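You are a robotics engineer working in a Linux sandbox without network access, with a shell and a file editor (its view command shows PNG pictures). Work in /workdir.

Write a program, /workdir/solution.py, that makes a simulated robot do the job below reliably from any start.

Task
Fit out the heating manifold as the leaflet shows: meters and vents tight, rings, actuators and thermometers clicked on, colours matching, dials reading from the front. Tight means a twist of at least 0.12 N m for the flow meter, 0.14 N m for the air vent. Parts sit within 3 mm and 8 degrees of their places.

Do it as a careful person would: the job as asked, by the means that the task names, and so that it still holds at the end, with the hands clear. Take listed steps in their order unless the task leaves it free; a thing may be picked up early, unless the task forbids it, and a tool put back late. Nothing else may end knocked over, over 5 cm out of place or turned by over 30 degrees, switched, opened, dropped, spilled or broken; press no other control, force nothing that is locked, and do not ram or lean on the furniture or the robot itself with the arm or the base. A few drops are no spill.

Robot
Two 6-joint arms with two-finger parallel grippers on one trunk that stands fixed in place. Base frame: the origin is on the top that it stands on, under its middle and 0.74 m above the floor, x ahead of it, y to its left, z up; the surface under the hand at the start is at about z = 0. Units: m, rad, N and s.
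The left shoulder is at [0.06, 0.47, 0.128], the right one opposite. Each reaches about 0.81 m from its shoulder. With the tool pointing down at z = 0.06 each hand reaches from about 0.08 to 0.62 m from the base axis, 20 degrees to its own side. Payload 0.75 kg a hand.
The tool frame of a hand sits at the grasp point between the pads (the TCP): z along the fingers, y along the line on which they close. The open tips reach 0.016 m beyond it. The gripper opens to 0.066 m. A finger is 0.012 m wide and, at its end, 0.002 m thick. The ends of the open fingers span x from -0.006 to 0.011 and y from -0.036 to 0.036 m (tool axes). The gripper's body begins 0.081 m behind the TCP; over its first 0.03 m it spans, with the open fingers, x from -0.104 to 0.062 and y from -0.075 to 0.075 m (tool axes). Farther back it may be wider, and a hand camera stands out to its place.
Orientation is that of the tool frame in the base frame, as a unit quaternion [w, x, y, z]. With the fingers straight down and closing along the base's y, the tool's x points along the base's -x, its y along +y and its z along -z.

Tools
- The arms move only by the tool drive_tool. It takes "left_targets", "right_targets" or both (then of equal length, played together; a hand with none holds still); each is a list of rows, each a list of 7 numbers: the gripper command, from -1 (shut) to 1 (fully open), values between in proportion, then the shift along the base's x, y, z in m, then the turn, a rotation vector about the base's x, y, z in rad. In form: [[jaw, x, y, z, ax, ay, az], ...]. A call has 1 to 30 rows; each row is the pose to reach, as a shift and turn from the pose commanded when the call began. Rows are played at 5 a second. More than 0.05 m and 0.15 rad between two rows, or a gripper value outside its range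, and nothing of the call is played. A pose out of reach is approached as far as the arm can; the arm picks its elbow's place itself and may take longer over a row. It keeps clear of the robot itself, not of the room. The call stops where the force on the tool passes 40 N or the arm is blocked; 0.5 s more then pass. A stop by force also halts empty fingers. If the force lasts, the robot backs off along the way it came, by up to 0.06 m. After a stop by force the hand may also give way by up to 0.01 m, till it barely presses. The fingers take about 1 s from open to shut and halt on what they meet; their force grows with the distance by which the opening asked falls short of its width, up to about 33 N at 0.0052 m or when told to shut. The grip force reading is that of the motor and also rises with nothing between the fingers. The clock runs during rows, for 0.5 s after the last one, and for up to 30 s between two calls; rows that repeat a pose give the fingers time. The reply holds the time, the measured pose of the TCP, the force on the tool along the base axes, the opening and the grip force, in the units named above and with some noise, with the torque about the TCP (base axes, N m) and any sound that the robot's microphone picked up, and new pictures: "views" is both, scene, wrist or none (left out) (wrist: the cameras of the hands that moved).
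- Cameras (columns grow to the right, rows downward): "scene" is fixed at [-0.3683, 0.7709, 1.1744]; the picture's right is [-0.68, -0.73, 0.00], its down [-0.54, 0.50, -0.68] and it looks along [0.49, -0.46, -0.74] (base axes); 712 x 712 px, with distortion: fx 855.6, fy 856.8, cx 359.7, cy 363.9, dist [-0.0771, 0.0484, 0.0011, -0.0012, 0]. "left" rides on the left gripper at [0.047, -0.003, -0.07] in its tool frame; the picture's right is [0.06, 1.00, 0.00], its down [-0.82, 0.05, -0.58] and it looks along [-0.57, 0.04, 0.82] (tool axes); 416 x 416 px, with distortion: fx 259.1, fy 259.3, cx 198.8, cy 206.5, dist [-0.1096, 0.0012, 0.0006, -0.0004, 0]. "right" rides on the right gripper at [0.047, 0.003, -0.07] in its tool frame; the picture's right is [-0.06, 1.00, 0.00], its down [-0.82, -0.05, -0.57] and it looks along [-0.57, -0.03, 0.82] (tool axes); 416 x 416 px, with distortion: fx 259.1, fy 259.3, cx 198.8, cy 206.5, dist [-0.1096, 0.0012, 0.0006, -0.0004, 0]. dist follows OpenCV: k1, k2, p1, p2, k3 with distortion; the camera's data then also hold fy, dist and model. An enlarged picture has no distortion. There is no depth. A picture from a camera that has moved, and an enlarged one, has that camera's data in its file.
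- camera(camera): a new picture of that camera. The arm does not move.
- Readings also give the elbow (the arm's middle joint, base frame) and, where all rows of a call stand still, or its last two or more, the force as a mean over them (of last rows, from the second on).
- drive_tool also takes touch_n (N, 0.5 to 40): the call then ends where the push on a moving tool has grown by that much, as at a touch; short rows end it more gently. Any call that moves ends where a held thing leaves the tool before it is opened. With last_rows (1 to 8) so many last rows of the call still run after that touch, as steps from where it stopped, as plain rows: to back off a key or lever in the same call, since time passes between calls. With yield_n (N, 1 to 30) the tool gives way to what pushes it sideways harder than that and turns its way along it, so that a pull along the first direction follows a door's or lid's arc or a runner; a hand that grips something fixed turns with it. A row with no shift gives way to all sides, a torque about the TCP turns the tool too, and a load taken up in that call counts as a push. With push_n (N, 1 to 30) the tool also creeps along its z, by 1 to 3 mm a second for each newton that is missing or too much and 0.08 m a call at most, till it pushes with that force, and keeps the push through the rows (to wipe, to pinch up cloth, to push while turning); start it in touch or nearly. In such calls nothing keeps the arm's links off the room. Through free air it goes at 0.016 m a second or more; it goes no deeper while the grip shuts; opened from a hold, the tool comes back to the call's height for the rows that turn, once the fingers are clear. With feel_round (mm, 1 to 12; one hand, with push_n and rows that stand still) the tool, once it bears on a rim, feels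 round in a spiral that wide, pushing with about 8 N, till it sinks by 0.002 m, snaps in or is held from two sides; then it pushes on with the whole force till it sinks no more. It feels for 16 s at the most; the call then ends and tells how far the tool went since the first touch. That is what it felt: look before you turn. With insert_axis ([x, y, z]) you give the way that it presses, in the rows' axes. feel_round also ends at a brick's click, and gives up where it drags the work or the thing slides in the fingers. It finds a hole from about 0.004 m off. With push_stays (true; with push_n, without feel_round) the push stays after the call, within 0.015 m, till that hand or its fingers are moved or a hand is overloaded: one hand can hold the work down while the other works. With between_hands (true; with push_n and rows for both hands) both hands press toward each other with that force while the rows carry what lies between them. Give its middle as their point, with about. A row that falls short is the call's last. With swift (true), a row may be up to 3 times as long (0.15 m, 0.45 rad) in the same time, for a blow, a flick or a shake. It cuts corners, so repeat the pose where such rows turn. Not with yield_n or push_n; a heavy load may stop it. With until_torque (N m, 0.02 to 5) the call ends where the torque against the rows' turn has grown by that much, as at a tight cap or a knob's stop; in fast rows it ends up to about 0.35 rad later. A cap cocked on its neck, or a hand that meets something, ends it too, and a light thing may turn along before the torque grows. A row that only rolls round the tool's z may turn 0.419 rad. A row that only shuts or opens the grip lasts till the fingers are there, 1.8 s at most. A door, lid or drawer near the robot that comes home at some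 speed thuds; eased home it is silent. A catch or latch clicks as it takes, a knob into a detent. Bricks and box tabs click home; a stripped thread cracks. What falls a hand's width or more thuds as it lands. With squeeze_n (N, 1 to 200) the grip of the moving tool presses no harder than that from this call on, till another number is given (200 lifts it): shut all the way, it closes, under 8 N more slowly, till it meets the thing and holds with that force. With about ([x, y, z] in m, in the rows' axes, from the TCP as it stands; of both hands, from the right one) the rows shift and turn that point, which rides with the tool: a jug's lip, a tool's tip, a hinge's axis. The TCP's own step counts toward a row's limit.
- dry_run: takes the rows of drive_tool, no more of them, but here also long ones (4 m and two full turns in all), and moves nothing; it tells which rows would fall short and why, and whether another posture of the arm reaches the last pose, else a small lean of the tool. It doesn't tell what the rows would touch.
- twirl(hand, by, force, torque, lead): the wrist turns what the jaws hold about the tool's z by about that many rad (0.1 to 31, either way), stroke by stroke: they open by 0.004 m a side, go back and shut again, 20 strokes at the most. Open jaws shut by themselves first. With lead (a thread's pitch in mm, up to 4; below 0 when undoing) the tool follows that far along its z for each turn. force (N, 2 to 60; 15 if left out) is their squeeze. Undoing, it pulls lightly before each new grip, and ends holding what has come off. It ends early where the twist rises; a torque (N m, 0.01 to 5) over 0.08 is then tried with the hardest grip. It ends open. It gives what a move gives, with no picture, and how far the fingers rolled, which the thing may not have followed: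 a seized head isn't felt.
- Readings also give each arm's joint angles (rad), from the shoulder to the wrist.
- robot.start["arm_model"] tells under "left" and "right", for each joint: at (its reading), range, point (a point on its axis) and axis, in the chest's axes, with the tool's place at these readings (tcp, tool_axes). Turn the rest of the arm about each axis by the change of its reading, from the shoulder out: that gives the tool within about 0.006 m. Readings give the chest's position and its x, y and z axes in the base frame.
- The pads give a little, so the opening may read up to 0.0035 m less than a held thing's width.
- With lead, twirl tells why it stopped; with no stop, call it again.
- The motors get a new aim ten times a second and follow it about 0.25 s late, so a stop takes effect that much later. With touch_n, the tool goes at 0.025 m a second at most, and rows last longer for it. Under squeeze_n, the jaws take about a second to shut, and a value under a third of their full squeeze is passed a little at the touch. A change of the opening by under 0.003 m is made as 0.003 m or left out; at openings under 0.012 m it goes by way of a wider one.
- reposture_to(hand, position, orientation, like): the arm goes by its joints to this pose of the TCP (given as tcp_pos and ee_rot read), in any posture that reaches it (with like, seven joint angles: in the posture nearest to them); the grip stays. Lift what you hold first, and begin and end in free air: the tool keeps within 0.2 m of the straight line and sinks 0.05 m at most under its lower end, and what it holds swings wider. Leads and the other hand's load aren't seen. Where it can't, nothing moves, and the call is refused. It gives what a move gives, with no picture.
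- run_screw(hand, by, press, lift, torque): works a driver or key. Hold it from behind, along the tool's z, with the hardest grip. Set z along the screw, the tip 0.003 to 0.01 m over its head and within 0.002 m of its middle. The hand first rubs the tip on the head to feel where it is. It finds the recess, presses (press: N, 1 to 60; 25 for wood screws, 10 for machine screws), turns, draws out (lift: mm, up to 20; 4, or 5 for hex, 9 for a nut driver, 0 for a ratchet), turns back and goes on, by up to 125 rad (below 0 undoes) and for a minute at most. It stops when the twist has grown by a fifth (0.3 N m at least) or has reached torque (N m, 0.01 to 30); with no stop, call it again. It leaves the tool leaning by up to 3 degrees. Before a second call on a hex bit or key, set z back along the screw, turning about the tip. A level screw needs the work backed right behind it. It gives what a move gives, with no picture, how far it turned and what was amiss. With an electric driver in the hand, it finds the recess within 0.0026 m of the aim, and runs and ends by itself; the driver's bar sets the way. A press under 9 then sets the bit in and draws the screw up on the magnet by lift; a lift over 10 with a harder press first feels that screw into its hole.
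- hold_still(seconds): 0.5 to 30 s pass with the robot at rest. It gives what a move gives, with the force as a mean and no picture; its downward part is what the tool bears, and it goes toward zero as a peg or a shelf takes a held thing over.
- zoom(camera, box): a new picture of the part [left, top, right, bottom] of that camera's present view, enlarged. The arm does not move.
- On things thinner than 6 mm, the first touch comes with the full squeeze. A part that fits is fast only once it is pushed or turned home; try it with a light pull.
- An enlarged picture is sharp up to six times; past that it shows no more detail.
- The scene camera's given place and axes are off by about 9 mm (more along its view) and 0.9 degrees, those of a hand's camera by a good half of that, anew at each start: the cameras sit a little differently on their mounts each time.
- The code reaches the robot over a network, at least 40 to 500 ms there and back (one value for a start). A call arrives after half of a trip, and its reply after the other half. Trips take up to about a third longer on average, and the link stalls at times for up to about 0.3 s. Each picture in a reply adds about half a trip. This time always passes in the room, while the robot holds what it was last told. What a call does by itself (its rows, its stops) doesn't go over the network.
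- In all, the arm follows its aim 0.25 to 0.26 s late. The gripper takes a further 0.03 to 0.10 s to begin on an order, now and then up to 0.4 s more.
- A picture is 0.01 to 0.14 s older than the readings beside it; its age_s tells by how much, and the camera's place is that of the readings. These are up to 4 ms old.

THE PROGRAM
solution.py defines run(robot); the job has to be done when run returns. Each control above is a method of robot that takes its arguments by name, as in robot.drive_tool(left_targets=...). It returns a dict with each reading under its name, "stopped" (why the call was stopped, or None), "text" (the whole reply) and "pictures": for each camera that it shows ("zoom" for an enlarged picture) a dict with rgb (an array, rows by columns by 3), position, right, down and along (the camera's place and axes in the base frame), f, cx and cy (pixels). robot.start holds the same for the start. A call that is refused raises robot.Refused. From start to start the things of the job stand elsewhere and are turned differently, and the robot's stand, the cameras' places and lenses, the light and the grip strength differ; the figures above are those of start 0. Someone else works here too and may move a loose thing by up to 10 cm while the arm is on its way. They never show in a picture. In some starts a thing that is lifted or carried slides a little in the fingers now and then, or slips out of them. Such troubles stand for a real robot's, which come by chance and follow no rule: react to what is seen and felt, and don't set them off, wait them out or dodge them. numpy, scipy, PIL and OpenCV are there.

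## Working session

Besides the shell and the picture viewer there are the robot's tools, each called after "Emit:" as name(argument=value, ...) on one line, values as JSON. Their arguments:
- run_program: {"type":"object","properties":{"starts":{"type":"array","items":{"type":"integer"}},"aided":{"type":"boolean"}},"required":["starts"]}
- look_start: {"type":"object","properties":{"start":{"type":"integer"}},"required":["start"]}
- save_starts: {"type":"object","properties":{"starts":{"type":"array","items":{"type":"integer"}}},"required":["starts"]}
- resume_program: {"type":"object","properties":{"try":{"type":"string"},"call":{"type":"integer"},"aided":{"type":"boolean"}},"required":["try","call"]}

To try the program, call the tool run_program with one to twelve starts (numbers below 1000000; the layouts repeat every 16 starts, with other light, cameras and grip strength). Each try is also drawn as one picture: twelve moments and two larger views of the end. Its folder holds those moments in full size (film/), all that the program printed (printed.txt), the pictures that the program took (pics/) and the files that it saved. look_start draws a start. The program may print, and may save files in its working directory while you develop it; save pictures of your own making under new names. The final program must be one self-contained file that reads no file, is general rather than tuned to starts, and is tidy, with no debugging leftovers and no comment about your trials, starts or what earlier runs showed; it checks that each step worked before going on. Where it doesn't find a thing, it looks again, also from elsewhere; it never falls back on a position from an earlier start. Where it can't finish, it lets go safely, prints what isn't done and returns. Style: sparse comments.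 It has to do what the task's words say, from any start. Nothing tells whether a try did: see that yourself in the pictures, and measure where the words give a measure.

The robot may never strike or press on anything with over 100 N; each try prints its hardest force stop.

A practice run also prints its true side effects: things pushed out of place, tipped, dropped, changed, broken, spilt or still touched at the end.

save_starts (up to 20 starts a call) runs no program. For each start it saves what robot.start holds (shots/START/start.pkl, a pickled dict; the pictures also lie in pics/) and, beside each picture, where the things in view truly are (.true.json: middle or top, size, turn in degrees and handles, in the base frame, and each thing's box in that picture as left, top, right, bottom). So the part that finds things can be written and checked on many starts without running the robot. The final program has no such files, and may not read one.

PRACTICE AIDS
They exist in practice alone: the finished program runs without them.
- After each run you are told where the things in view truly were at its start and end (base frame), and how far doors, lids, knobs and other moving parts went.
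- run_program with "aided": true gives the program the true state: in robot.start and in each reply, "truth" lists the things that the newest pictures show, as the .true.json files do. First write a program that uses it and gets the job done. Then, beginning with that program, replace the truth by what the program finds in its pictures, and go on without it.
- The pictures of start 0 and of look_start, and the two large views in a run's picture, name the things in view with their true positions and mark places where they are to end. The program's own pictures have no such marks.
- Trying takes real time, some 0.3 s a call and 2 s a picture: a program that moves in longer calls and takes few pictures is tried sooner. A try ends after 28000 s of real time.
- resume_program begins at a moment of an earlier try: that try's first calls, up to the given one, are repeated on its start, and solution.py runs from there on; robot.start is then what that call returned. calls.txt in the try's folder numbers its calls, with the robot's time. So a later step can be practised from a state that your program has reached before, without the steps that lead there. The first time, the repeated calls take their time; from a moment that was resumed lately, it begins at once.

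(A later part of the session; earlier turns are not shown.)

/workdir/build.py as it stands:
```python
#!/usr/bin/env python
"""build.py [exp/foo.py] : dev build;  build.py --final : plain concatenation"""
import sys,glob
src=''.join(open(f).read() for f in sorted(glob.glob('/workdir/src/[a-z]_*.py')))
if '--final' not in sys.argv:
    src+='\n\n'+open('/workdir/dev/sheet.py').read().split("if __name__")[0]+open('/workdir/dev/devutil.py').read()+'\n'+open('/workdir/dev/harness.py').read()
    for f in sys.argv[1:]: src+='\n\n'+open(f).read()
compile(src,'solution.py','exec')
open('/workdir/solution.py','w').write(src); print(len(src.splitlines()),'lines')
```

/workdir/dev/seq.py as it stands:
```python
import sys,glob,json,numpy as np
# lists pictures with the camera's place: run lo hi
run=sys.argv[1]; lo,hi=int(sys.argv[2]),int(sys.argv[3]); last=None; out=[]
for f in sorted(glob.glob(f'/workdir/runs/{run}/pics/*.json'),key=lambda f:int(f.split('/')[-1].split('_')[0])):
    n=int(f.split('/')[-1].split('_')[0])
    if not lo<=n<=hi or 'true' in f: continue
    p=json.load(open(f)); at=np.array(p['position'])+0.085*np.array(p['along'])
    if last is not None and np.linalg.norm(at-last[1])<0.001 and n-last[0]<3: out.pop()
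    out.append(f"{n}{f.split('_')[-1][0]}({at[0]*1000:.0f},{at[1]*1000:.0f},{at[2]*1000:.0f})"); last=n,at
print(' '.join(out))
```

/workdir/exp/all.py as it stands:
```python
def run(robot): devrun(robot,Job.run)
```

```bash
cd /workdir && cat dev/mix.py; ls runs/065_start9020/pics | wc -l; python dev/seq.py 065_start9020 0 100000 | cut -c1-9000; echo; python dev/seq.py 065_start10001 780 1000
```

```text
import sys,cv2,numpy as np,glob
ims=[]
for a in sys.argv[1:]:
    if 'start' in a: run=a; continue
    f=glob.glob(f'/workdir/runs/{run}/pics/{int(a):03d}_*.png')[0]
    im=cv2.resize(cv2.imread(f),(416,416)); cv2.putText(im,run[-4:]+' '+f.split('/')[-1],(5,15),0,0.5,(0,255,255),1); ims.append(im)
c=4
while len(ims)%c: ims.append(np.zeros_like(ims[0]))
cv2.imwrite('/workdir/v/a.png',np.vstack([np.hstack(ims[i:i+c]) for i in range(0,len(ims),c)]))
2776
0l(285,212,291) 0s(-554,-1156,1129) 0r(340,-95,244) 7s(-554,-1156,1129) 11s(-554,-1156,1129) 15s(-554,-1156,1129) 19r(222,-212,293) 22r(308,-139,261) 27r(279,-80,245) 30r(207,-231,280) 34r(281,-94,243) 36r(310,-94,243) 39r(295,-84,227) 44l(230,53,296) 48l(254,47,262) 50l(291,58,239) 54l(217,164,286) 57l(278,63,245) 61l(264,38,248) 64l(266,66,224) 68l(305,295,179) 73l(288,137,172) 78r(221,-346,173) 81r(154,-81,171) 87l(224,350,177) 93r(438,-335,171) 99l(341,241,111) 108l(123,78,48) 117l(124,81,93) 124r(121,96,94) 134r(358,-112,120) 143r(356,-112,158) 146r(355,-115,162) 169r(355,-115,95) 193r(355,-115,94) 218r(354,-116,92) 242r(356,-114,154) 247l(337,293,113) 255l(351,-63,122) 267l(350,-64,160) 274r(354,-62,157) 296r(355,-60,93) 318r(355,-59,96) 340r(355,-61,93) 361r(357,-60,153) 365l(330,350,112) 372l(353,-17,115) 384l(352,-16,163) 391r(354,-4,157) 412r(354,-5,95) 437r(355,-5,96) 459r(354,-5,94) 483r(357,-4,157) 487l(323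,406,111) 494l(354,39,114) 502l(354,41,159) 507l(355,46,160) 529l(354,45,97) 551l(355,44,96) 575l(356,45,96) 600l(353,48,153) 604l(271,342,110) 612l(124,80,62) 621l(123,81,87) 627r(122,98,86) 637r(359,-166,141) 649r(357,-166,153) 651r(356,-171,154) 672r(356,-171,111) 694r(356,-173,110) 719r(356,-172,109) 743r(358,-171,146) 747l(264,398,109) 755l(122,79,62) 763l(124,80,88) 769r(121,95,86) 779r(275,-167,140) 786r(274,-169,150) 789r(271,-171,153) 810r(271,-173,110) 834r(271,-172,110) 857r(271,-172,109) 880r(272,-172,148) 884l(169,269,47) 890l(438,411,36) 897l(433,413,44) 900l(432,311,48) 910l(142,21,39) 919l(141,25,42) 925r(143,35,43) 933r(358,-112,159) 944r(355,-113,122) 947l(440,410,43) 956l(353,-59,164) 972l(348,-63,157) 985l(349,-64,129) 991l(197,389,45) 1000l(348,-12,158) 1013l(357,-2,160) 1025l(352,-3,155) 1037l(352,-5,130) 1039l(440,505,46) 1049l(354,33,164) 1060l(354,42,125) 1065r(248,-259,42) 1072r(273,46,107) 1087r(272,44,101) 1090r(266,-310,47) 1096r(274,-0,110) 1108r(273,-3,101) 1110r(368,-318,47) 1118r(275,-55,112) 1131r(274,-58,102) 1134r(188,-354,47) 1142r(273,-109,110) 1153r(272,-111,102) 1158r(237,-459,84) 1167r(277,45,141) 1180r(275,46,149) 1183r(411,-255,82) 1191r(274,-6,134) 1208r(275,-11,146) 1211r(442,-311,81) 1219r(460,-345,52) 1227r(461,-342,87) 1230r(456,-343,86) 1241r(439,-333,175) 1247r(405,-206,64) 1253r(375,-220,171) 1259r(375,-221,173) 1262r(374,-218,172) 1265r(347,-368,176) 1268r(154,-80,172) 1271r(533,-302,172) 1275l(290,143,172) 1279l(343,55,175) 1283r(253,-538,175) 1286r(112,-274,170) 1289r(374,-221,175) 1291r(564,-461,172) 1295l(254,415,173) 1298l(48,168,173) 1302r(329,-44,171) 1304r(226,-219,175) 1307r(220,-597,174) 1311l(294,663,173) 1314l(563,480,172) 1318r(532,-301,173) 1322r(275,-129,177) 1326r(534,-626,171) 1330r(326,-44,175) 1335r(35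,-170,176) 1339l(101,671,173) 1343r(110,-668,174) 1346r(262,-471,173) 1351l(291,137,176) 1355l(530,648,170) 1358l(54,266,177) 1360l(383,230,171) 1364r(452,-153,173) 1366r(375,-220,174) 1370l(272,813,169) 1374r(534,-303,170) 1377r(220,-344,178) 1380r(463,-768,173) 1387r(438,-333,175) 1390r(374,-218,174) 1392r(224,-214,175) 1395r(531,-303,171) 1397r(178,19,173) 1400r(251,-408,175) 1404r(451,-155,172) 1408l(305,290,174) 1412r(110,-274,176) 1414r(443,-595,171) 1418r(325,-46,175) 1422r(532,-300,173) 1425l(264,480,175) 1428l(55,267,172) 1431l(288,139,175) 1436r(220,-596,175) 1438r(223,-222,170) 1441l(443,352,170) 1446r(274,-130,173) 1450l(291,664,170) 1452l(307,292,176) 1455l(344,56,174) 1460r(539,-625,172) 1462r(36,-170,175) 1464r(111,-667,174) 1468l(101,669,173) 1472r(347,-370,174) 1475r(375,-220,172) 1481l(306,290,175) 1483l(562,480,172) 1486l(532,647,172) 1490l(196,-14,172) 1494r(381,-712,172) 1497r(563,-460,176) 1499r(222,-345,175) 1502l(225,355,174) 1510r(439,-332,176) 1513r(374,-218,174) 1515r(226,-214,175) 1518r(531,-302,171) 1521r(178,19,172) 1524r(252,-409,176) 1528r(328,-45,173) 1530r(134,-177,175) 1534l(227,352,176) 1537r(443,-597,173) 1539r(534,-301,172) 1542r(328,-44,174) 1545r(112,-272,176) 1549l(462,480,174) 1551l(48,169,175) 1555r(374,-221,174) 1557r(222,-596,176) 1561l(216,603,173) 1565l(343,56,172) 1569r(299,-284,174) 1572l(344,56,172) 1575l(386,232,173) 1577l(437,614,173) 1581r(109,-668,175) 1584r(537,-625,171) 1587r(38,-170,176) 1590r(374,-221,170) 1593l(29,770,174) 1595l(55,272,175) 1599r(260,-474,173) 1603r(462,-770,172) 1605r(376,-217,174) 1610l(561,480,173) 1613l(265,476,177) 1616l(447,787,169) 1620l(287,137,177) 1629r(438,-333,174) 1631r(374,-218,174) 1634r(226,-214,176) 1637r(531,-302,170) 1640r(177,20,173) 1643r(252,-408,175) 1647r(450,-156,172) 1651l(305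,291,174) 1655r(113,-274,174) 1657r(443,-593,172) 1661r(326,-47,174) 1664r(531,-300,172) 1668l(263,478,175) 1671l(54,267,171) 1674l(289,139,176) 1679r(219,-595,174) 1681r(225,-221,170) 1685l(443,352,172) 1690r(278,-129,175) 1695l(289,663,172) 1699l(305,291,173) 1702l(343,55,175) 1707r(539,-624,171) 1709r(36,-170,176) 1712r(111,-669,174) 1715r(345,-372,171) 1719l(529,646,170) 1723l(304,289,178) 1727r(376,-220,171) 1730r(376,-219,173) 1734l(102,672,174) 1738l(561,480,172) 1742r(382,-711,173) 1745r(534,-301,173) 1747r(299,-284,175) 1751r(274,-130,173) 1758r(375,-221,171) 1761r(376,-217,174) 1764r(346,-369,177) 1766r(155,-81,170) 1769r(534,-302,173) 1773l(290,143,171) 1777r(253,-536,174) 1779r(171,-302,172) 1784l(342,59,173) 1787l(120,273,176) 1792r(273,-128,175) 1796r(561,-464,172) 1800l(263,479,174) 1803r(376,-219,172) 1805r(36,-170,175) 1807r(221,-598,173) 1811l(442,352,172) 1813l(292,140,173) 1816r(534,-301,172) 1820r(374,-218,177) 1824r(535,-626,171) 1828l(292,664,171) 1832l(288,136,175) 1835l(54,270,174) 1840r(253,-407,174) 1842r(111,-665,173) 1846r(450,-158,173) 1850l(531,647,170) 1853l(39,673,178) 1856l(385,233,171) 1859l(196,-16,174) 1861l(561,480,175) 1864l(44,165,178) 1869r(222,-346,174) 1871r(532,-300,170) 1875r(275,-130,177) 1882r(374,-221,172) 1885r(375,-217,175) 1888r(347,-369,176) 1891r(155,-81,171) 1894r(534,-300,173) 1897l(290,144,173) 1901l(343,55,174) 1905r(252,-539,174) 1908r(111,-274,173) 1912r(374,-220,172) 1914r(563,-462,174) 1917l(255,414,174) 1919l(49,169,172) 1922l(344,55,172) 1924l(444,353,173) 1927r(302,-653,174) 1929r(222,-346,174) 1932l(214,603,174) 1935l(196,-13,171) 1938r(109,-669,176) 1941r(531,-303,171) 1943r(134,-175,175) 1946r(296,-285,173) 1951l(286,140,174) 1953l(439,609,173) 1957r(538,-625,172) 1959r(327,-45,173) 1963l(101,670,174) 1965l(55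,271,173) 1968l(382,232,171) 1971l(452,789,172) 1975r(260,-472,172) 1979r(274,-132,172) 1984r(376,-221,173) 1987r(46,-268,176) 1989r(530,-300,170) 1996r(439,-331,174) 1999r(373,-218,174) 2001r(225,-215,175) 2004r(530,-303,171) 2007r(177,19,172) 2010r(252,-408,177) 2014r(327,-45,172) 2017r(134,-177,175) 2021l(224,352,174) 2025r(443,-596,172) 2028r(534,-300,173) 2031r(451,-154,175) 2033r(36,-170,175) 2038l(461,479,174) 2040l(49,169,176) 2043l(289,139,171) 2047r(222,-596,175) 2049r(297,-288,170) 2052l(215,602,174) 2055l(345,57,170) 2057l(445,352,173) 2061l(341,54,175) 2067r(111,-667,176) 2069r(537,-624,171) 2072r(221,-345,178) 2076l(528,646,169) 2078l(30,773,177) 2081l(54,269,174) 2084r(374,-220,173) 2087r(363,-471,174) 2090r(531,-300,170) 2092r(224,-215,177) 2097l(386,231,174) 2099l(563,479,173) 2102l(262,481,177) 2106r(464,-769,174) 2111r(438,-333,174) 2114r(374,-218,174) 2116r(225,-214,174) 2119r(531,-302,171) 2122r(178,18,172) 2125r(252,-408,176) 2129r(451,-155,172) 2133l(306,289,174) 2137r(111,-275,173) 2139r(441,-594,172) 2143r(326,-46,175) 2148r(533,-301,173) 2152l(263,479,175) 2155l(54,267,172) 2158l(288,138,175) 2162r(220,-596,174) 2165r(223,-221,171) 2168l(443,351,172) 2173r(275,-130,176) 2178l(291,664,172) 2182l(224,350,175) 2185l(344,56,174) 2189r(537,-624,171) 2192r(37,-172,176) 2194r(49,-672,175) 2196r(342,-372,172) 2199r(377,-221,172) 2203l(530,646,170) 2206l(40,672,178) 2209l(384,234,171) 2212l(196,-16,174) 2216r(382,-712,173) 2218r(533,-300,172) 2220r(299,-285,175) 2225l(287,138,174) 2228l(561,479,173) 2238r(437,-332,175) 2241r(373,-217,175) 2244r(226,-215,175) 2247r(531,-302,171) 2250r(177,19,173) 2253r(251,-409,175) 2257r(451,-155,173) 2261l(304,289,173) 2264r(111,-274,174) 2267r(443,-593,172) 2271r(327,-48,174) 2274r(532,-301,173) 2277l(263,478,176) 2280l(53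,265,172) 2283l(289,139,176) 2288r(220,-595,174) 2291r(225,-220,170) 2294l(443,352,171) 2296l(294,664,174) 2301r(275,-130,175) 2307l(304,290,177) 2310l(344,56,173) 2314r(538,-626,171) 2318r(32,-167,180) 2321r(45,-671,175) 2323r(343,-372,172) 2325r(376,-220,173) 2330l(529,646,169) 2332l(38,672,179) 2334l(444,352,171) 2337l(195,-16,173) 2339l(227,353,176) 2342r(381,-712,174) 2344r(534,-300,172) 2346r(298,-284,175) 2350l(384,231,172) 2356r(313,-404,83) 2362r(275,-110,135) 2374r(274,-113,147) 2378l(274,288,73) 2386l(355,98,137) 2397l(356,98,124) 2400l(283,233,77) 2406l(272,97,139) 2419l(271,100,124) 2424r(437,-333,174) 2428r(407,-206,66) 2435r(373,-217,173) 2441r(374,-218,174) 2444r(440,-336,173) 2446r(276,-132,174) 2450r(176,15,171) 2453r(255,-406,177) 2458l(341,57,173) 2462r(377,-219,173) 2465r(462,-466,174) 2467r(111,-275,175) 2471l(306

785r(268,-179,111) 807r(267,-179,113) 830r(268,-178,112) 852r(269,-177,150) 857r(142,-45,49) 866r(356,-118,165) 879r(355,-120,130) 883l(168,368,44) 892l(354,-53,157) 901l(351,-53,127) 905l(200,225,46) 912l(353,-10,163) 925l(354,-8,130) 929l(194,471,45) 936l(354,39,158) 949l(354,37,125) 955r(164,-174,47) 963r(275,41,120) 976r(276,39,109) 979r(314,-272,51) 985r(273,-6,118) 999r(273,-6,105)
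```

```bash
cd /workdir && python dev/mix.py 065_start9020 1211 1219 1227 1230 1241 1247 1253 1259 956 972 1000 1013 1025 1037 065_start10001 936 949
```

```text
(no output)
```

View /workdir/v/a.png

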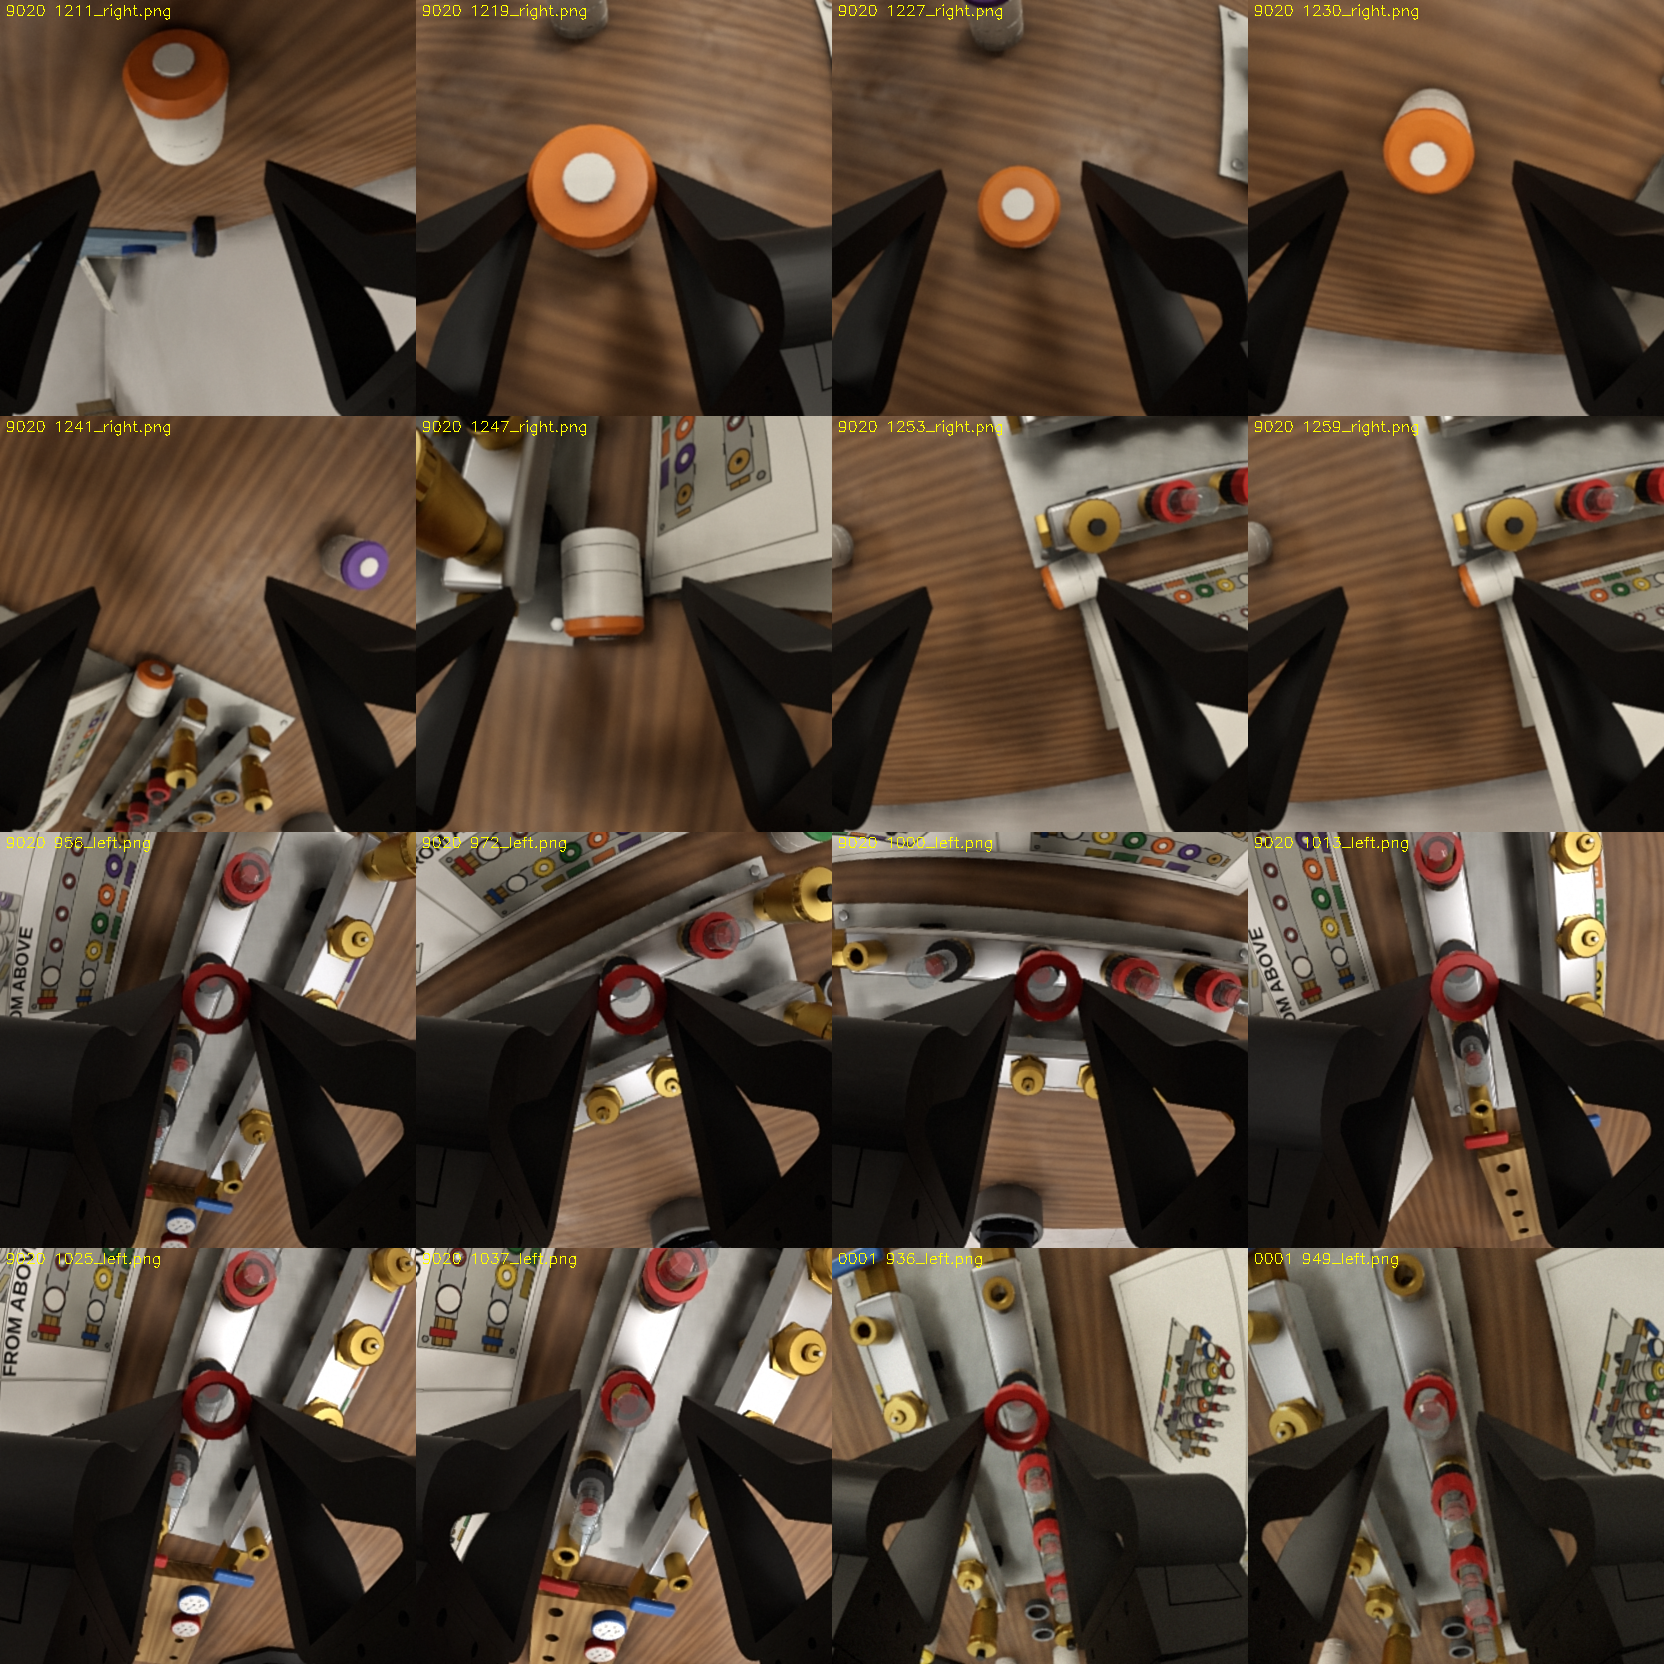

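```bash
cd /workdir && python build.py exp/all.py && cat src/e_world.py
```

```text
2403 lines


# ---------------------------------------------------------------- what is where

class Thing:
    def __init__(self, kind, pose):
        self.kind, self.pose = kind, pose
        self.range = np.inf
        self.site = None
        self.held = False
        self.dial_read = False

    @property
    def body(self):
        return self.kind.solids, self.pose

    @property
    def middle(self):
        return self.pose(EZ * self.kind.height / 2)

    @property
    def upright(self):
        return self.pose.axis[2] > 0.97

    @property
    def loose(self):
        return self.site is None and not self.held

    def overlaps(self, other):
        return norm(self.middle - other.middle) < 0.4 * (self.kind.width + other.kind.width)


class Site:
    """The place of a part; under is the site that carries it, and stops are where it was set down on its way."""

    def __init__(self, kind, name, manifold, x, y, under=None):
        self.kind, self.name, self.under = kind, f"{kind.name} {name}", under
        self.pose = manifold * Pose([x * MM, y * MM, kind.seat])
        self.thing = None
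        self.clicked = self.done = False
        self.mishaps = 0
        self.stops = []

    @property
    def gap(self):
        """How far its thing stands above the seat."""
        return self.thing.pose.p[2] - self.kind.seat

    def askew(self, pose):
        """By how much a dial in this pose is turned from the way it has to read."""
        return wrap(pose.yaw - self.pose.yaw) if self.kind.dial else 0.0


def locate(view, parts, others, starts, shift, turn, doubt=0.012):
    """The best fit and pose of some bodies that stand together on the table, from several starts."""
    results = []
    for x, y, yaw in starts:
        pose = Pose([x, y, 0], rot(EZ * yaw))
        for wide in (True, False):
            bodies = [(solids, pose * at) for solids, at in parts] + others
            play = freedom([shift, shift, 0], [0, 0, turn]) if wide else freedom(0.007, [doubt, doubt, 0.03])
            fit = Fit(view, bodies, range(len(parts)), pose.p, play, 4 if wide else 3)
            fit.search((12, 8, 5), 3000) if wide else fit.search((8, 4), 600).refine()
            pose = fit.motion() * pose
        results.append((fit, pose))
    return max(results, key=lambda result: result[0].count * result[0].share)


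def borne_out(fit, gain):
    """Whether edges and colours together show a thing; the clearer its edges, the less its colours count."""
    if fit.count >= 60:
        return gain > np.interp(fit.share, [0.42, 0.5, 0.6, 0.7], [3, 2, 1.4, -0.3])
    return fit.count >= 18 and fit.share > 0.6 and gain > np.interp(fit.share, [0.8, 0.95], [1.4, 1])


def flat(view, pose):
    """The pose on the table that looks the same from this view."""
    return Pose(view.on_level(view.project(pose.p), 0), rot(EZ * pose.yaw))


def dial_angle(view, pose, others):
    """How far the top of a dial's scale is turned from the x axis of its pose, or None if it can't be read."""
    angles, radii = np.meshgrid(np.radians(np.arange(360)), np.arange(4, 16, 0.5))
    x, y = radii * np.cos(angles), radii * np.sin(angles)
    points = pose(np.stack([x, y, 33.8 + 0 * x], -1) * MM)
    uv, distance = view.project(points), np.linalg.norm(points - view.pose.p, axis=-1)
    clear = view.free(uv) & (cast(others, view.pose.p, view.rays(uv).reshape(-1, 3))[0].reshape(x.shape) > distance)

    def spectrum(ink, weight):
        total, count = (ndimage.gaussian_filter1d(a, 25, mode="wrap") for a in (ink * weight, weight + 1e-6))
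        return np.fft.rfft(unit((ink - total / count) * weight * np.sqrt(radii)))

    wanted = spectrum(ndimage.map_coordinates(DIAL_PRINT, [180 - 10 * x, 180 - 10 * y], order=1), np.ones(x.shape))
    matches = []
    for shift in itertools.product(np.arange(-2, 3) * 0.5 * MM, repeat=2):
        ink = -np.log(view.sample(view.project(points + pose.R[:, :2] @ shift)).min(-1) + 10)
        matches.append(np.fft.irfft(spectrum(ink, clear) * wanted.conj()).sum(0))
    match = np.max(matches, 0)
    best = wrap(angles[0, match.argmax()])
    rival = match[np.abs(wrap(angles[0] - best)) > 0.3].max()
    return best if match.max() > max(0.55, 1.25 * rival) else None


class World:
    """The furniture and the parts, in a frame that is tied to the manifold as the scene camera first saw it."""

    def __init__(self):
        self.solids = manifold_solids()
        self.manifold = self.easel = self.tray = None
        self.easel_proof = 0
        self.robot = []
        self.things, self.sites, self.present = [], [], []
        self.lost = {kind: [] for kind in KINDS}
        # Poses of a hand that went wrong, and things that could not be had, while working on the present site.
        self.shunned, self.letdowns = [], []

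    def furniture(self):
        pieces = [(self.solids, self.manifold), (EASEL, self.easel), (TRAY, self.tray)]
        return [piece for piece in pieces if piece[1] is not None]

    def bodies(self, but=()):
        return self.furniture() + [thing.body for thing in self.things if thing not in but]

    def loose(self, kind):
        return [thing for thing in self.things if thing.kind is kind and thing.loose]

    def missing(self, kind):
        return max(kind.count - sum(thing.kind is kind for thing in self.things), 0)

    def lose(self, thing):
        self.things.remove(thing)
        self.lost[thing.kind].append(thing.middle)
        if thing.site:
            thing.site.thing, thing.site.done = None, False

    def adopt(self, site):
        """Whether a loose thing already stands on the site; it then counts as put there, and a click still holds."""
        for thing in self.loose(site.kind):
            centred = norm((thing.pose.p - site.pose.p)[:2]) < 0.003
            if thing.upright and centred and thing.pose.p[2] < site.kind.entered + 0.002:
                site.thing, thing.site = thing, site
                return True
        return False

    # ---- furniture

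    def find_furniture(self, view, doubt):
        """Looks for the manifold and what stands round it; doubt is how far off the camera's axes may be."""
        dark = ndimage.binary_opening(view.rgb.max(2) < 0.55 * np.median(view.rgb.max(2)), iterations=5)
        view.blocked = ndimage.binary_dilation(dark, iterations=3)
        starts = [(0.3, y, 0) for y in (-0.2, -0.08, 0.04, 0.16, 0.28)]
        fit, pose = locate(view, [(self.solids, Pose())], [], starts, 0.06, 0.2, doubt)
        if fit.count > 110 and fit.share > 0.52:
            self.manifold = self.manifold or flat(view, pose)
            view.pose = self.manifold * pose.inv() * view.pose
            self.find_easel(view, [])
            self.find_tray(view)

    def find_easel(self, view, hand):
        starts = [(*self.manifold([0.16, y, 0])[:2], self.manifold.yaw + turn)
                  for y in (-0.08, 0, 0.08) for turn in (-0.25, 0, 0.25)]
        fit, pose = locate(view, [(EASEL, Pose())], self.furniture()[:1] + hand, starts, 0.05, 0.12)
        if fit.count * fit.share >= self.easel_proof:
            self.easel, self.easel_proof = flat(view, pose), fit.count * fit.share

    def find_tray(self, view):
        stock = [THERMOMETERS["blue"], THERMOMETERS["red"], VENT, VENT] + [METER] * 4
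        parts = [(TRAY, Pose())] + [(kind.solids, Pose(slot + EZ * (TRAY_TOP - kind.stem)))
                                    for kind, slot in zip(stock, SLOTS)]
        starts = [(x, y, yaw) for x in (0.27, 0.41) for y in (0.22, 0.33, 0.44, 0.55, 0.66) for yaw in (-0.3, 0.3)
                  if view.free(view.project([x, y, TRAY_TOP]))]
        if starts:
            fit, pose = locate(view, parts, self.furniture(), starts, 0.04, 0.2)
            if fit.count > 150 and fit.share > 0.6:
                self.tray = flat(view, pose)

    def refit(self, view, hand, index, doubt):
        """The pose of a piece of furniture, corrected by a picture if it shows enough of it."""
        pose = self.furniture()[index][1]
        fit = Fit(view, self.bodies() + hand, [index], pose.p, freedom([doubt, doubt, 0], [0, 0, 6 * doubt]), 4)
        fit.search((7, 4), 600).refine()
        return fit.motion() * pose if fit.count > 60 and fit.share > 0.6 else pose

    def read_labels(self, views):
        """The colour of each station's label."""
        misfit = np.zeros((len(STATIONS), len(ROOMS)))
        for view in views:
            for row, y in zip(misfit, STATIONS):
                spots = [(x, y + dy, 4.2) for x in (-92, -89, -82, -79) for dy in range(-20, 21, 4)]
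                patch = Patch(view, [(self.solids, self.manifold)], view.project(self.manifold(np.array(spots) * MM)))
                row += patch.misfit[patch.seen][:, [STUFF.index(colour) for colour in ROOMS]].sum(0)
        rooms = [ROOMS[k] for k in linear_sum_assignment(misfit)[1]]
        self.solids = manifold_solids(rooms)
        return rooms

    def lay_out(self, rooms):
        """The sites in the leaflet's order."""
        def site(kind, name, x, y, under=None):
            self.sites.append(Site(kind, name, self.manifold, x, y, under))
            return self.sites[-1]

        stations = list(zip(rooms, STATIONS))
        meters = [(room, y, site(METER, "for " + room, ROW, y)) for room, y in stations[::-1]]
        site(VENT, "on the supply bar", ROW, VENT_Y)
        site(VENT, "on the return bar", -ROW, VENT_Y)
        for room, y, meter in meters:
            site(COLLAR, "for " + room, ROW, y, meter)
        rings = [(room, y, site(RING, "for " + room, -ROW, y)) for room, y in stations]
        for room, y, ring in rings:
            site(ACTUATORS[room], "on its valve", -ROW, y, ring)
        site(THERMOMETERS["red"], "on the supply bar", ROW, WELL_Y)
        site(THERMOMETERS["blue"], "on the return bar", -ROW, WELL_Y)

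    def levels(self, p):
        """The heights on which a thing may rest over this point."""
        x, y, _ = self.manifold.inv()(p) / MM
        if self.tray and TRAY[0].distance(self.tray.inv()([[p[0], p[1], 0.01]]))[0] < 0:
            return [TRAY_TOP]
        for solids, pose, margin in [(EASEL_BULK, self.easel, 0)] + [(*body, 0.02) for body in self.robot]:
            if solids[0].distance(pose.inv()([[p[0], p[1], 0.002]]))[0] < margin:
                return []
        if -97.5 < x < 77.5 and -180 < y < 210:
            return [4 * MM] + [58 * MM] * bool(abs(x) < 65)
        return [0.0]

    # ---- parts

    def judge(self, view, others, thing):
        """The pose of a resting thing that fits the picture, near to the one that it has; else None."""
        kind, middle, pose = thing.kind, thing.middle, thing.pose
        patch = patch_around(view, others, middle, kind.radius + 0.004)
        for play in (freedom([0.004, 0.004, 0.0004], [0, 0, 0 if abs(pose.axis[2]) > 0.999 else 0.15]),
                     freedom(0.004, 0.15)):
            near, far = (Fit(view, [(kind.solids, pose)] + others, [0], middle, play, 2.5) for _ in range(2))
            fit = max(near.refine(), far.search((7, 4), 500).refine(), key=lambda fit: fit.count)
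            pose = fit.motion() * pose
            _, gain, in_sight = patch.gain((kind.solids, pose))
            if in_sight > 0.6 and borne_out(fit, gain):
                return pose
            if gain < -0.3 or norm(middle - view.pose.p) > 0.2:
                break
        return None

    def survey(self, view, hand):
        """Drops the loose things that are gone, measures those seen better than before, and adds the new ones."""
        if self.tray is None:
            self.find_tray(view)
        elif view.inside(view.project(self.tray.p), 40) and norm(view.pose.p - self.tray.p) < SIGHT:
            self.tray = self.refit(view, hand, 2, 0.003)
        doubted, guesses, self.present = [], [], []
        for thing in list(self.things):
            distance = norm(thing.middle - view.pose.p)
            if thing.loose and distance < min(SIGHT, 2.5 * thing.range) and in_view(view, thing.middle):
                patch = patch_around(view, self.bodies([thing]) + hand, thing.middle, thing.kind.radius)
                total, gain, in_sight = patch.gain(thing.body)
                if in_sight > 0.7 and gain < -0.7:
                    self.lose(thing)
                elif in_sight > 0.6 and (distance < 0.85 * thing.range or gain < 1.2):
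                    doubted.append(thing)
                    guesses.append((1.1 * total, Thing(thing.kind, thing.pose)))
        guesses += self.guesses(view, self.bodies(doubted) + hand)
        for _, guess in sorted(guesses, key=lambda guess: -guess[0] * (1.3 if guess[1].upright else 1)):
            carriers = [site.under.thing for site in self.sites if site.under and site.kind is guess.kind]
            replaced = [thing for thing in self.things if guess.overlaps(thing) and thing not in carriers]
            given_up = sum(thing.kind is guess.kind and guess.overlaps(thing) for thing in self.letdowns) > 1
            if all(thing in doubted for thing in replaced) and not given_up:
                pose = self.judge(view, self.bodies(replaced) + hand, guess)
                if pose is not None:
                    thing = self.replace(replaced, guess.kind, pose)
                    thing.range = norm(thing.middle - view.pose.p)
                    doubted = [other for other in doubted if other not in replaced]
                    self.present.append(thing)
        for thing in self.present:
            if thing.kind.dial and thing.pose.axis[2] > 0.5 and thing.range < 0.3:
                self.read_dial(view, thing, hand)

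    def replace(self, things, kind, pose):
        """Puts a thing in the place of some others; one of its kind among them is taken to be the same."""
        thing = next((thing for thing in things if thing.kind is kind), Thing(kind, pose))
        thing.pose = Pose(pose.p, rot(swing(thing.pose.axis, pose.axis)) @ thing.pose.R)
        self.things = [other for other in self.things if other not in things] + [thing]
        return thing

    def check_site(self, view, site, hand):
        """Whether the site's thing is there; measures how high it stands and how its dial is turned."""
        thing, kind = site.thing, site.kind
        others = self.bodies([thing]) + hand
        pose = Pose([*site.pose.p[:2], kind.seat if site.clicked else thing.pose.p[2]], thing.pose.R)
        play = freedom([0.0004, 0.0004, 0.0004 if site.clicked else 0.003], [0.01, 0.01, 0])
        fit = Fit(view, [(kind.solids, pose)] + others, [0], pose.p, play, 2.5).search((4,), 300).refine()
        fitted = fit.motion() * pose
        good = fit.count >= 15 and fit.share > 0.55 and norm((fitted.p - pose.p)[:2]) < 0.002
        thing.pose = Pose([*pose.p[:2], fitted.p[2]], pose.R) if good else pose
        if kind.dial:
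            self.read_dial(view, thing, hand)
        gain = patch_around(view, others, thing.middle, kind.radius).gain(thing.body)[1]
        return gain > (np.interp(fit.count * fit.share, [45, 90], [-0.3, -1.3]) if good or site.clicked else 0.7)

    def read_dial(self, view, thing, hand):
        angle = dial_angle(view, thing.pose, self.bodies([thing]) + hand)
        if angle is not None:
            thing.pose, thing.dial_read = thing.pose * Pose(R=rot(EZ * angle)), True
        return angle

    def guesses(self, view, bodies):
        """Things that would account for patches of colour that the bodies do not explain, each with its score."""
        kinds = [kind for kind in KINDS if self.missing(kind) or self.loose(kind)]
        grid = np.stack(np.meshgrid(*(np.arange(0, n, 2) for n in view.size)), -1)
        whole = Patch(view, bodies, grid.reshape(-1, 2), 4)
        shape = grid.shape[:2]
        expected = whole.stuff.reshape(shape)
        usual = np.min([np.where(ndimage.binary_dilation(expected == stuff, iterations=2).ravel(),
                                 whole.misfit[:, stuff], np.inf) for stuff in np.unique(expected)], 0)
        floor = view.on_level(grid, 0.02).reshape(-1, 3)
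        leaflet = ndimage.binary_dilation(whole.owner.reshape(shape) == 1, iterations=3).ravel()
        near = (np.linalg.norm(floor - view.pose.p, axis=1) < SIGHT) & ~leaflet
        guesses = []
        marks = [(kind, *mark) for kind in kinds for mark in kind.marks[:2 if self.lost[kind] else 1]]
        for kind, stuff, height in marks:
            marked = near & (whole.misfit[:, stuff] < np.minimum(usual - 1, 0))
            labels, count = ndimage.label(ndimage.binary_closing(marked.reshape(shape), iterations=2))
            sizes = np.bincount(labels.ravel() * marked, minlength=count + 1)
            for label in np.argsort(-sizes[1:])[:8] + 1:
                if sizes[label] < 7:
                    break
                uv = grid.reshape(-1, 2)[(labels.ravel() == label) & marked].mean(0)
                across = kind.width * view.f[0] / 2 / norm(view.on_level(uv, 0.03) - view.pose.p)
                if 0.06 * across ** 2 < sizes[label] < 4 * across ** 2:
                    guesses += self.postures(view, bodies, kind, uv, stuff, height)
        stands = [Thing(site.kind, Pose([*site.pose.p[:2], site.kind.entered])) for site in self.sites
                  if site.thing is None and self.lost[site.kind] and (site.under is None or site.under.done)]
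        stands += [Thing(kind, self.tray * Pose(slot + EZ * (TRAY_TOP - kind.stem)))
                   for kind in kinds if kind.stem and self.tray for slot in SLOTS]
        for thing in stands:
            if self.missing(thing.kind) and in_view(view, thing.middle) and norm(thing.middle - view.pose.p) < SIGHT:
                total, gain, _ = whole.gain(thing.body)
                guesses += [(1.2 * total, thing)] * bool(gain > 0)
        return guesses

    def postures(self, view, bodies, kind, uv, stuff, height):
        """The likeliest ways in which a thing rests whose mark shows at this pixel."""
        patch = patch_around(view, bodies, view.on_level(uv, 0.03), 1.6 * kind.radius, 44)
        guesses, dropped = [], any(p[2] > 0.06 for p in self.lost[kind])
        for level in (0.0, TRAY_TOP) + (4 * MM, 58 * MM) * dropped:
            # A ring does not stay on its edge on top of a bar.
            for tilt in [0] if kind is RING and level > TRAY_TOP else kind.tilts:
                options = []
                for yaw in np.arange(16) * np.pi / 8 if 0.1 < tilt < 3 else [0]:
                    R = rot(EZ * yaw) @ rot(EY * tilt)
                    z = kind.resting(R, level) - kind.stem * (tilt == 0 and level == TRAY_TOP)
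                    mark = view.on_level(uv, z + R[2, 2] * height)
                    thing = Thing(kind, Pose(mark - R[:, 2] * height, R))
                    if level not in self.levels(thing.middle):
                        continue
                    shown = patch.rays[cast([thing.body], patch.eye, patch.rays)[1] == stuff]
                    if len(shown):
                        thing.pose.p += mark - view.on_level(view.project(patch.eye + shown.mean(0)), mark[2])
                        total, gain, in_sight = patch.gain(thing.body)
                        options += [(total, thing)] * bool(gain > 0.4 and in_sight > 0.6)
                guesses += sorted(options, key=lambda option: -option[0])[:1]
        return guesses


SIGHT = 0.42


def in_view(view, point):
    off = point - view.pose.p
    return off @ view.pose.axis > 0.6 * norm(off) and view.inside(view.project(point), 8)
```

Emit:
run_program(starts=[9020], aided=true)

```text
start 9020: the program ran to its end; ended at 1623 s after 1219 calls; force stops 0; side effects: none; picture: runs/066_start9020/film.png
truly, at the start (base frame, m): lock collar middle [0.429, 0.314, 0.006], turned 157.0 degrees; lock collar middle [0.436, 0.501, 0.006], turned 114.0 degrees; lock collar middle [0.187, 0.393, 0.006], turned -11.0 degrees; lock collar middle [0.166, 0.275, 0.006], turned 2.0 degrees; flow meter middle [0.32, 0.404, 0.05], turned -83.0 degrees; valve adapter ring middle [0.247, -0.252, 0.006], turned -82.0 degrees; yellow actuator middle [0.23, -0.455, 0.026], turned -115.0 degrees; flow meter middle [0.326, 0.352, 0.05], turned -83.0 degrees; valve adapter ring middle [0.181, -0.357, 0.006], turned 108.0 degrees; green actuator middle [0.404, -0.25, 0.026], turned -76.0 degrees;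 flow meter middle [0.333, 0.299, 0.05], turned -83.0 degrees; valve adapter ring middle [0.36, -0.319, 0.006], turned -117.0 degrees; orange actuator middle [0.447, -0.329, 0.021], turned -60.0 degrees; flow meter middle [0.339, 0.247, 0.05], turned -83.0 degrees; valve adapter ring middle [0.26, -0.312, 0.006], turned -98.0 degrees; purple actuator middle [0.307, -0.404, 0.026], turned -105.0 degrees
truly, at the end (base frame, m): lock collar middle [0.355, -0.008, 0.09], turned 20.0 degrees; lock collar middle [0.355, 0.048, 0.09], turned -1.0 degrees; lock collar middle [0.356, -0.063, 0.09], turned 123.0 degrees; lock collar middle [0.355, -0.118, 0.09], turned -14.0 degrees; flow meter middle [0.355, 0.048, 0.092], turned 171.0 degrees; yellow actuator middle [0.27, 0.048, 0.092], turned -164.0 degrees; flow meter middle [0.355, -0.007, 0.092], turned -113.0 degrees; green actuator middle [0.27, -0.007, 0.092], turned -90.0 degrees; flow meter middle [0.355, -0.062, 0.092], turned 112.0 degrees; orange actuator middle [0.27, -0.062, 0.092], turned 48.0 degrees; flow meter middle [0.355, -0.117, 0.092], turned -95.0 degrees; purple actuator middle [0.27, -0.117, 0.092], turned -16.0 degrees; air vent middle [0.27, -0.173, 0.089], turned -173.0 degrees; red thermometer middle [0.355, 0.105, 0.078], turned -91.0 degrees; air vent middle [0.355, -0.173, 0.089], turned -98.0 degrees; blue thermometer middle [0.27, 0.105, 0.078], turned -90.0 degrees
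calls 1219 pics 234 sim 1623s real 1306s cpu 148s mishaps 2
```

```bash
cd /workdir && cp old/final_065.py solution.py; grep -n "PRINT" runs/066_start9020/log.txt; awk '/===== lock collar/{f=1} /===== adapter/{f=0} f' runs/066_start9020/log.txt | grep -v "permits\|sight" | cut -c1-220
```

```text
239:[568 773s] PRINT Trying again after: stopped in row 14 (left hand): the held thing left the tool; the commanded pose is now the measured one
593:[1144 1516s] PRINT Trying again after: the purple actuator is not where it was seen
[841 1078s] ===== lock collar for purple real 887
[841 1078s] -- fetch
[842 1078s] choose lock collar@[147.2 226.3  -0.6] tilt 0 L [147.2 226.1  20.3] yaw 270 tilt 11 q [ 1.   -0.25  2.64  0.16  0.58 -0.66] cost 12.4
[847 1093s]    settle 0.9 of 2.0 in 0
[848 1094s]    settle 0.8 of 1.1 in 0
[849 1095s]    shut 24.0
[850 1096s] -- deliver
[854 1100s]    hold ['205/0.75', '198/0.72'] change [ 0.6  0.  -0.4  0.  -0.   0. ] slant -11.5 w 24.0 TRUE[10.2  4.9  1.5] tilt 0 z 0.024
[854 1100s]    set down [120.  -20.   -0.7] L [120.  -21.2  19.5] yaw 270 tilt 12 q [ 1.38  0.38  1.79  0.02  0.76 -0.16]
[855 1102s]    settle 0.4 of 1.5 in 0
[857 1105s]    bear 2 miss [ 0.3 -0.4  0.4] F [-0.5  2.8  4.1] origin z -0.3
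[858 1106s]    bear 0 miss [-0.   0.5  0. ] F [-1.6  0.8 -0.3] origin z -0.3
[862 1109s] -- fetch
[863 1109s] choose lock collar@[119.5 -20.4  -0.3] tilt 0 R [118.9 -18.   19.2] yaw 105 tilt 0 q [ 1.42  0.65  1.3  -0.04  1.18 -0.4 ] cost 1.0
[870 1126s]    settle 1.4 of 2.0 in 0
[873 1130s]    settle 1.0 of 1.1 in 2
[874 1131s]    shut 23.2
[875 1132s] -- deliver
[878 1136s]    hold ['183/0.76', '170/0.73'] change [-0.7 -0.1 -0.1 -0.   0.   0. ] slant -0.5 w 23.2 TRUE[-1.2 -0.8  1.4] tilt 0 z 0.148
[878 1136s]    insert [ 328.1 -169.5   84. ] R [ 327.8 -166.   106. ] yaw 90 tilt 1 q [ 0.9   0.39  1.44 -0.04  1.29 -0.66]
[880 1139s]    settle 0.4 of 0.9 in 1
[882 1141s]    bear 3 miss [-0.2 -0.1 -2.9] F [ 0.5 -0.2  1.8] origin z 112.1
[884 1144s]    bear 4 miss [-0.4  0.1 -0.5] F [ 0.2 -0.3  6.9] origin z 83.5
[885 1146s]    bear 0 miss [0. 0. 0.] F [ 0.   1.1 -0.8] origin z 83.5
[888 1148s]    site True 82.7 66/0.97 TRUE[-1.3 -0.6  2. ] tilt 0 z 0.09
[888 1148s] -- fasten
[888 1148s] done lock collar for purple
[888 1148s] ===== lock collar for orange real 935
[888 1148s] -- fetch
[889 1148s] choose lock collar@[168.7 343.9  -0.8] tilt 0 L [174.7 340.4  18.7] yaw 330 tilt 11 q [ 0.57 -0.23  2.63 -0.02  0.94  0.09] cost 2.2
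[895 1161s]    settle 0.9 of 2.0 in 0
[896 1162s]    settle 0.7 of 1.1 in 0
[897 1164s]    shut 23.2
[898 1165s] -- deliver
[901 1171s]    hold ['167/0.68', '92/0.33'] change [ 0.1  0.  -0.1 -0.   0.   0. ] slant 11.5 w 23.2 TRUE[12.6  7.5  2.2] tilt 2 z 0.146
[901 1171s]    insert [ 329.2 -114.6   84. ] L [ 327.4 -107.8  102.8] yaw 105 tilt 11 q [1.06 0.85 0.67 0.02 1.42 2.95]
[904 1175s]    settle 0.8 of 0.9 in 2
[906 1178s]    bear 3 miss [ 0.3  0.7 -5.4] F [-7.4 15.2 -3.8] origin z 109.5
[908 1182s]    bear 4 miss [ 0.4  0.4 -0.8] F [-0.4 -0.9  8.1] origin z 83.2
[909 1184s]    bear 0 miss [ 0.7 -0.2  0.1] F [  5.1 -10.    2.7] origin z 83.3
[913 1186s]    site True 83.8 54/0.86 TRUE[13.   6.6  1.3] tilt 0 z 0.09
[913 1186s] -- fasten
[913 1186s] done lock collar for orange
[913 1186s] ===== lock collar for green real 963
[913 1186s] -- fetch
[913 1186s] choose lock collar@[411.8 260.7  -0.6] tilt 0 L [412.1 260.8  20.3] yaw 30 tilt 11 q [ 0.5   0.29  1.94 -0.26  0.81  1.23] cost 1.7
[917 1194s]    settle 1.5 of 2.0 in 0
[918 1196s]    settle 0.5 of 1.1 in 0
[919 1197s]    shut 23.6
[920 1198s] -- deliver
[923 1204s]    hold ['129/0.52', '166/0.65'] change [-0.4 -0.3  0.  -0.  -0.   0. ] slant -11.5 w 23.2 TRUE[12.1  8.3  1.8] tilt 0 z 0.146
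[923 1204s]    insert [330.3 -59.6  84. ] L [330.6 -59.7 103.3] yaw 240 tilt 11 q [ 0.97  0.73  0.89  0.15  1.43 -1.08]
[924 1206s]    settle 0.4 of 0.9 in 0
[926 1210s]    bear 3 miss [-0.   0.9 -1.6] F [ 1.1 -2.6  3.5] origin z 113.4
[928 1213s]    bear 4 miss [ 0.2  0.4 -0.4] F [-4.4  5.3  3.7] origin z 83.6
[929 1214s]    bear 0 miss [ 0.3 -0.9  0.5] F [ 1.9 -2.7 -0.6] origin z 84.1
[933 1217s]    site True 84.7 99/0.87 TRUE[11.2  6.7  0.4] tilt 0 z 0.09
[933 1217s] -- fasten
[933 1217s] done lock collar for green
[933 1217s] ===== lock collar for yellow real 990
[933 1217s] -- fetch
[933 1217s] choose lock collar@[421.  449.1  -0.8] tilt 0 L [423.5 449.1  18.7] yaw 0 tilt 0 q [-0.07  0.28  1.95 -0.03  0.91 -0.02] cost 1.2
[936 1226s]    settle 1.1 of 2.0 in 0
[937 1228s]    settle 0.4 of 1.1 in 0
[938 1229s]    shut 23.6
[939 1230s] -- deliver
[942 1236s]    hold ['139/0.57', '161/0.62'] change [-0.4  0.2 -0.1 -0.  -0.   0. ] slant 0.0 w 23.2 TRUE[10.5  8.4  3.2] tilt 1 z 0.151
[942 1236s]    insert [331.3  -4.6  84. ] L [330.6  -6.5 102.5] yaw 255 tilt 0 q [ 0.98  0.6   1.1  -0.03  1.42 -0.79]
[944 1239s]    settle 0.3 of 0.9 in 1
[946 1242s]    bear 3 miss [ 0.1  0.4 -1.1] F [ 3.  -2.8  3.9] origin z 113.9
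[948 1245s]    bear 4 miss [ 0.1  0.5 -1.2] F [ 4.2 -4.9  6.3] origin z 82.8
[949 1246s]    bear 0 miss [0.1 0.1 0. ] F [ 2.  -2.2 -0.3] origin z 82.8
[953 1249s]    site True 82.9 65/0.78 TRUE[10.3  7.7  2.5] tilt 0 z 0.09
[953 1249s] -- fasten
[953 1249s] done lock collar for yellow
```

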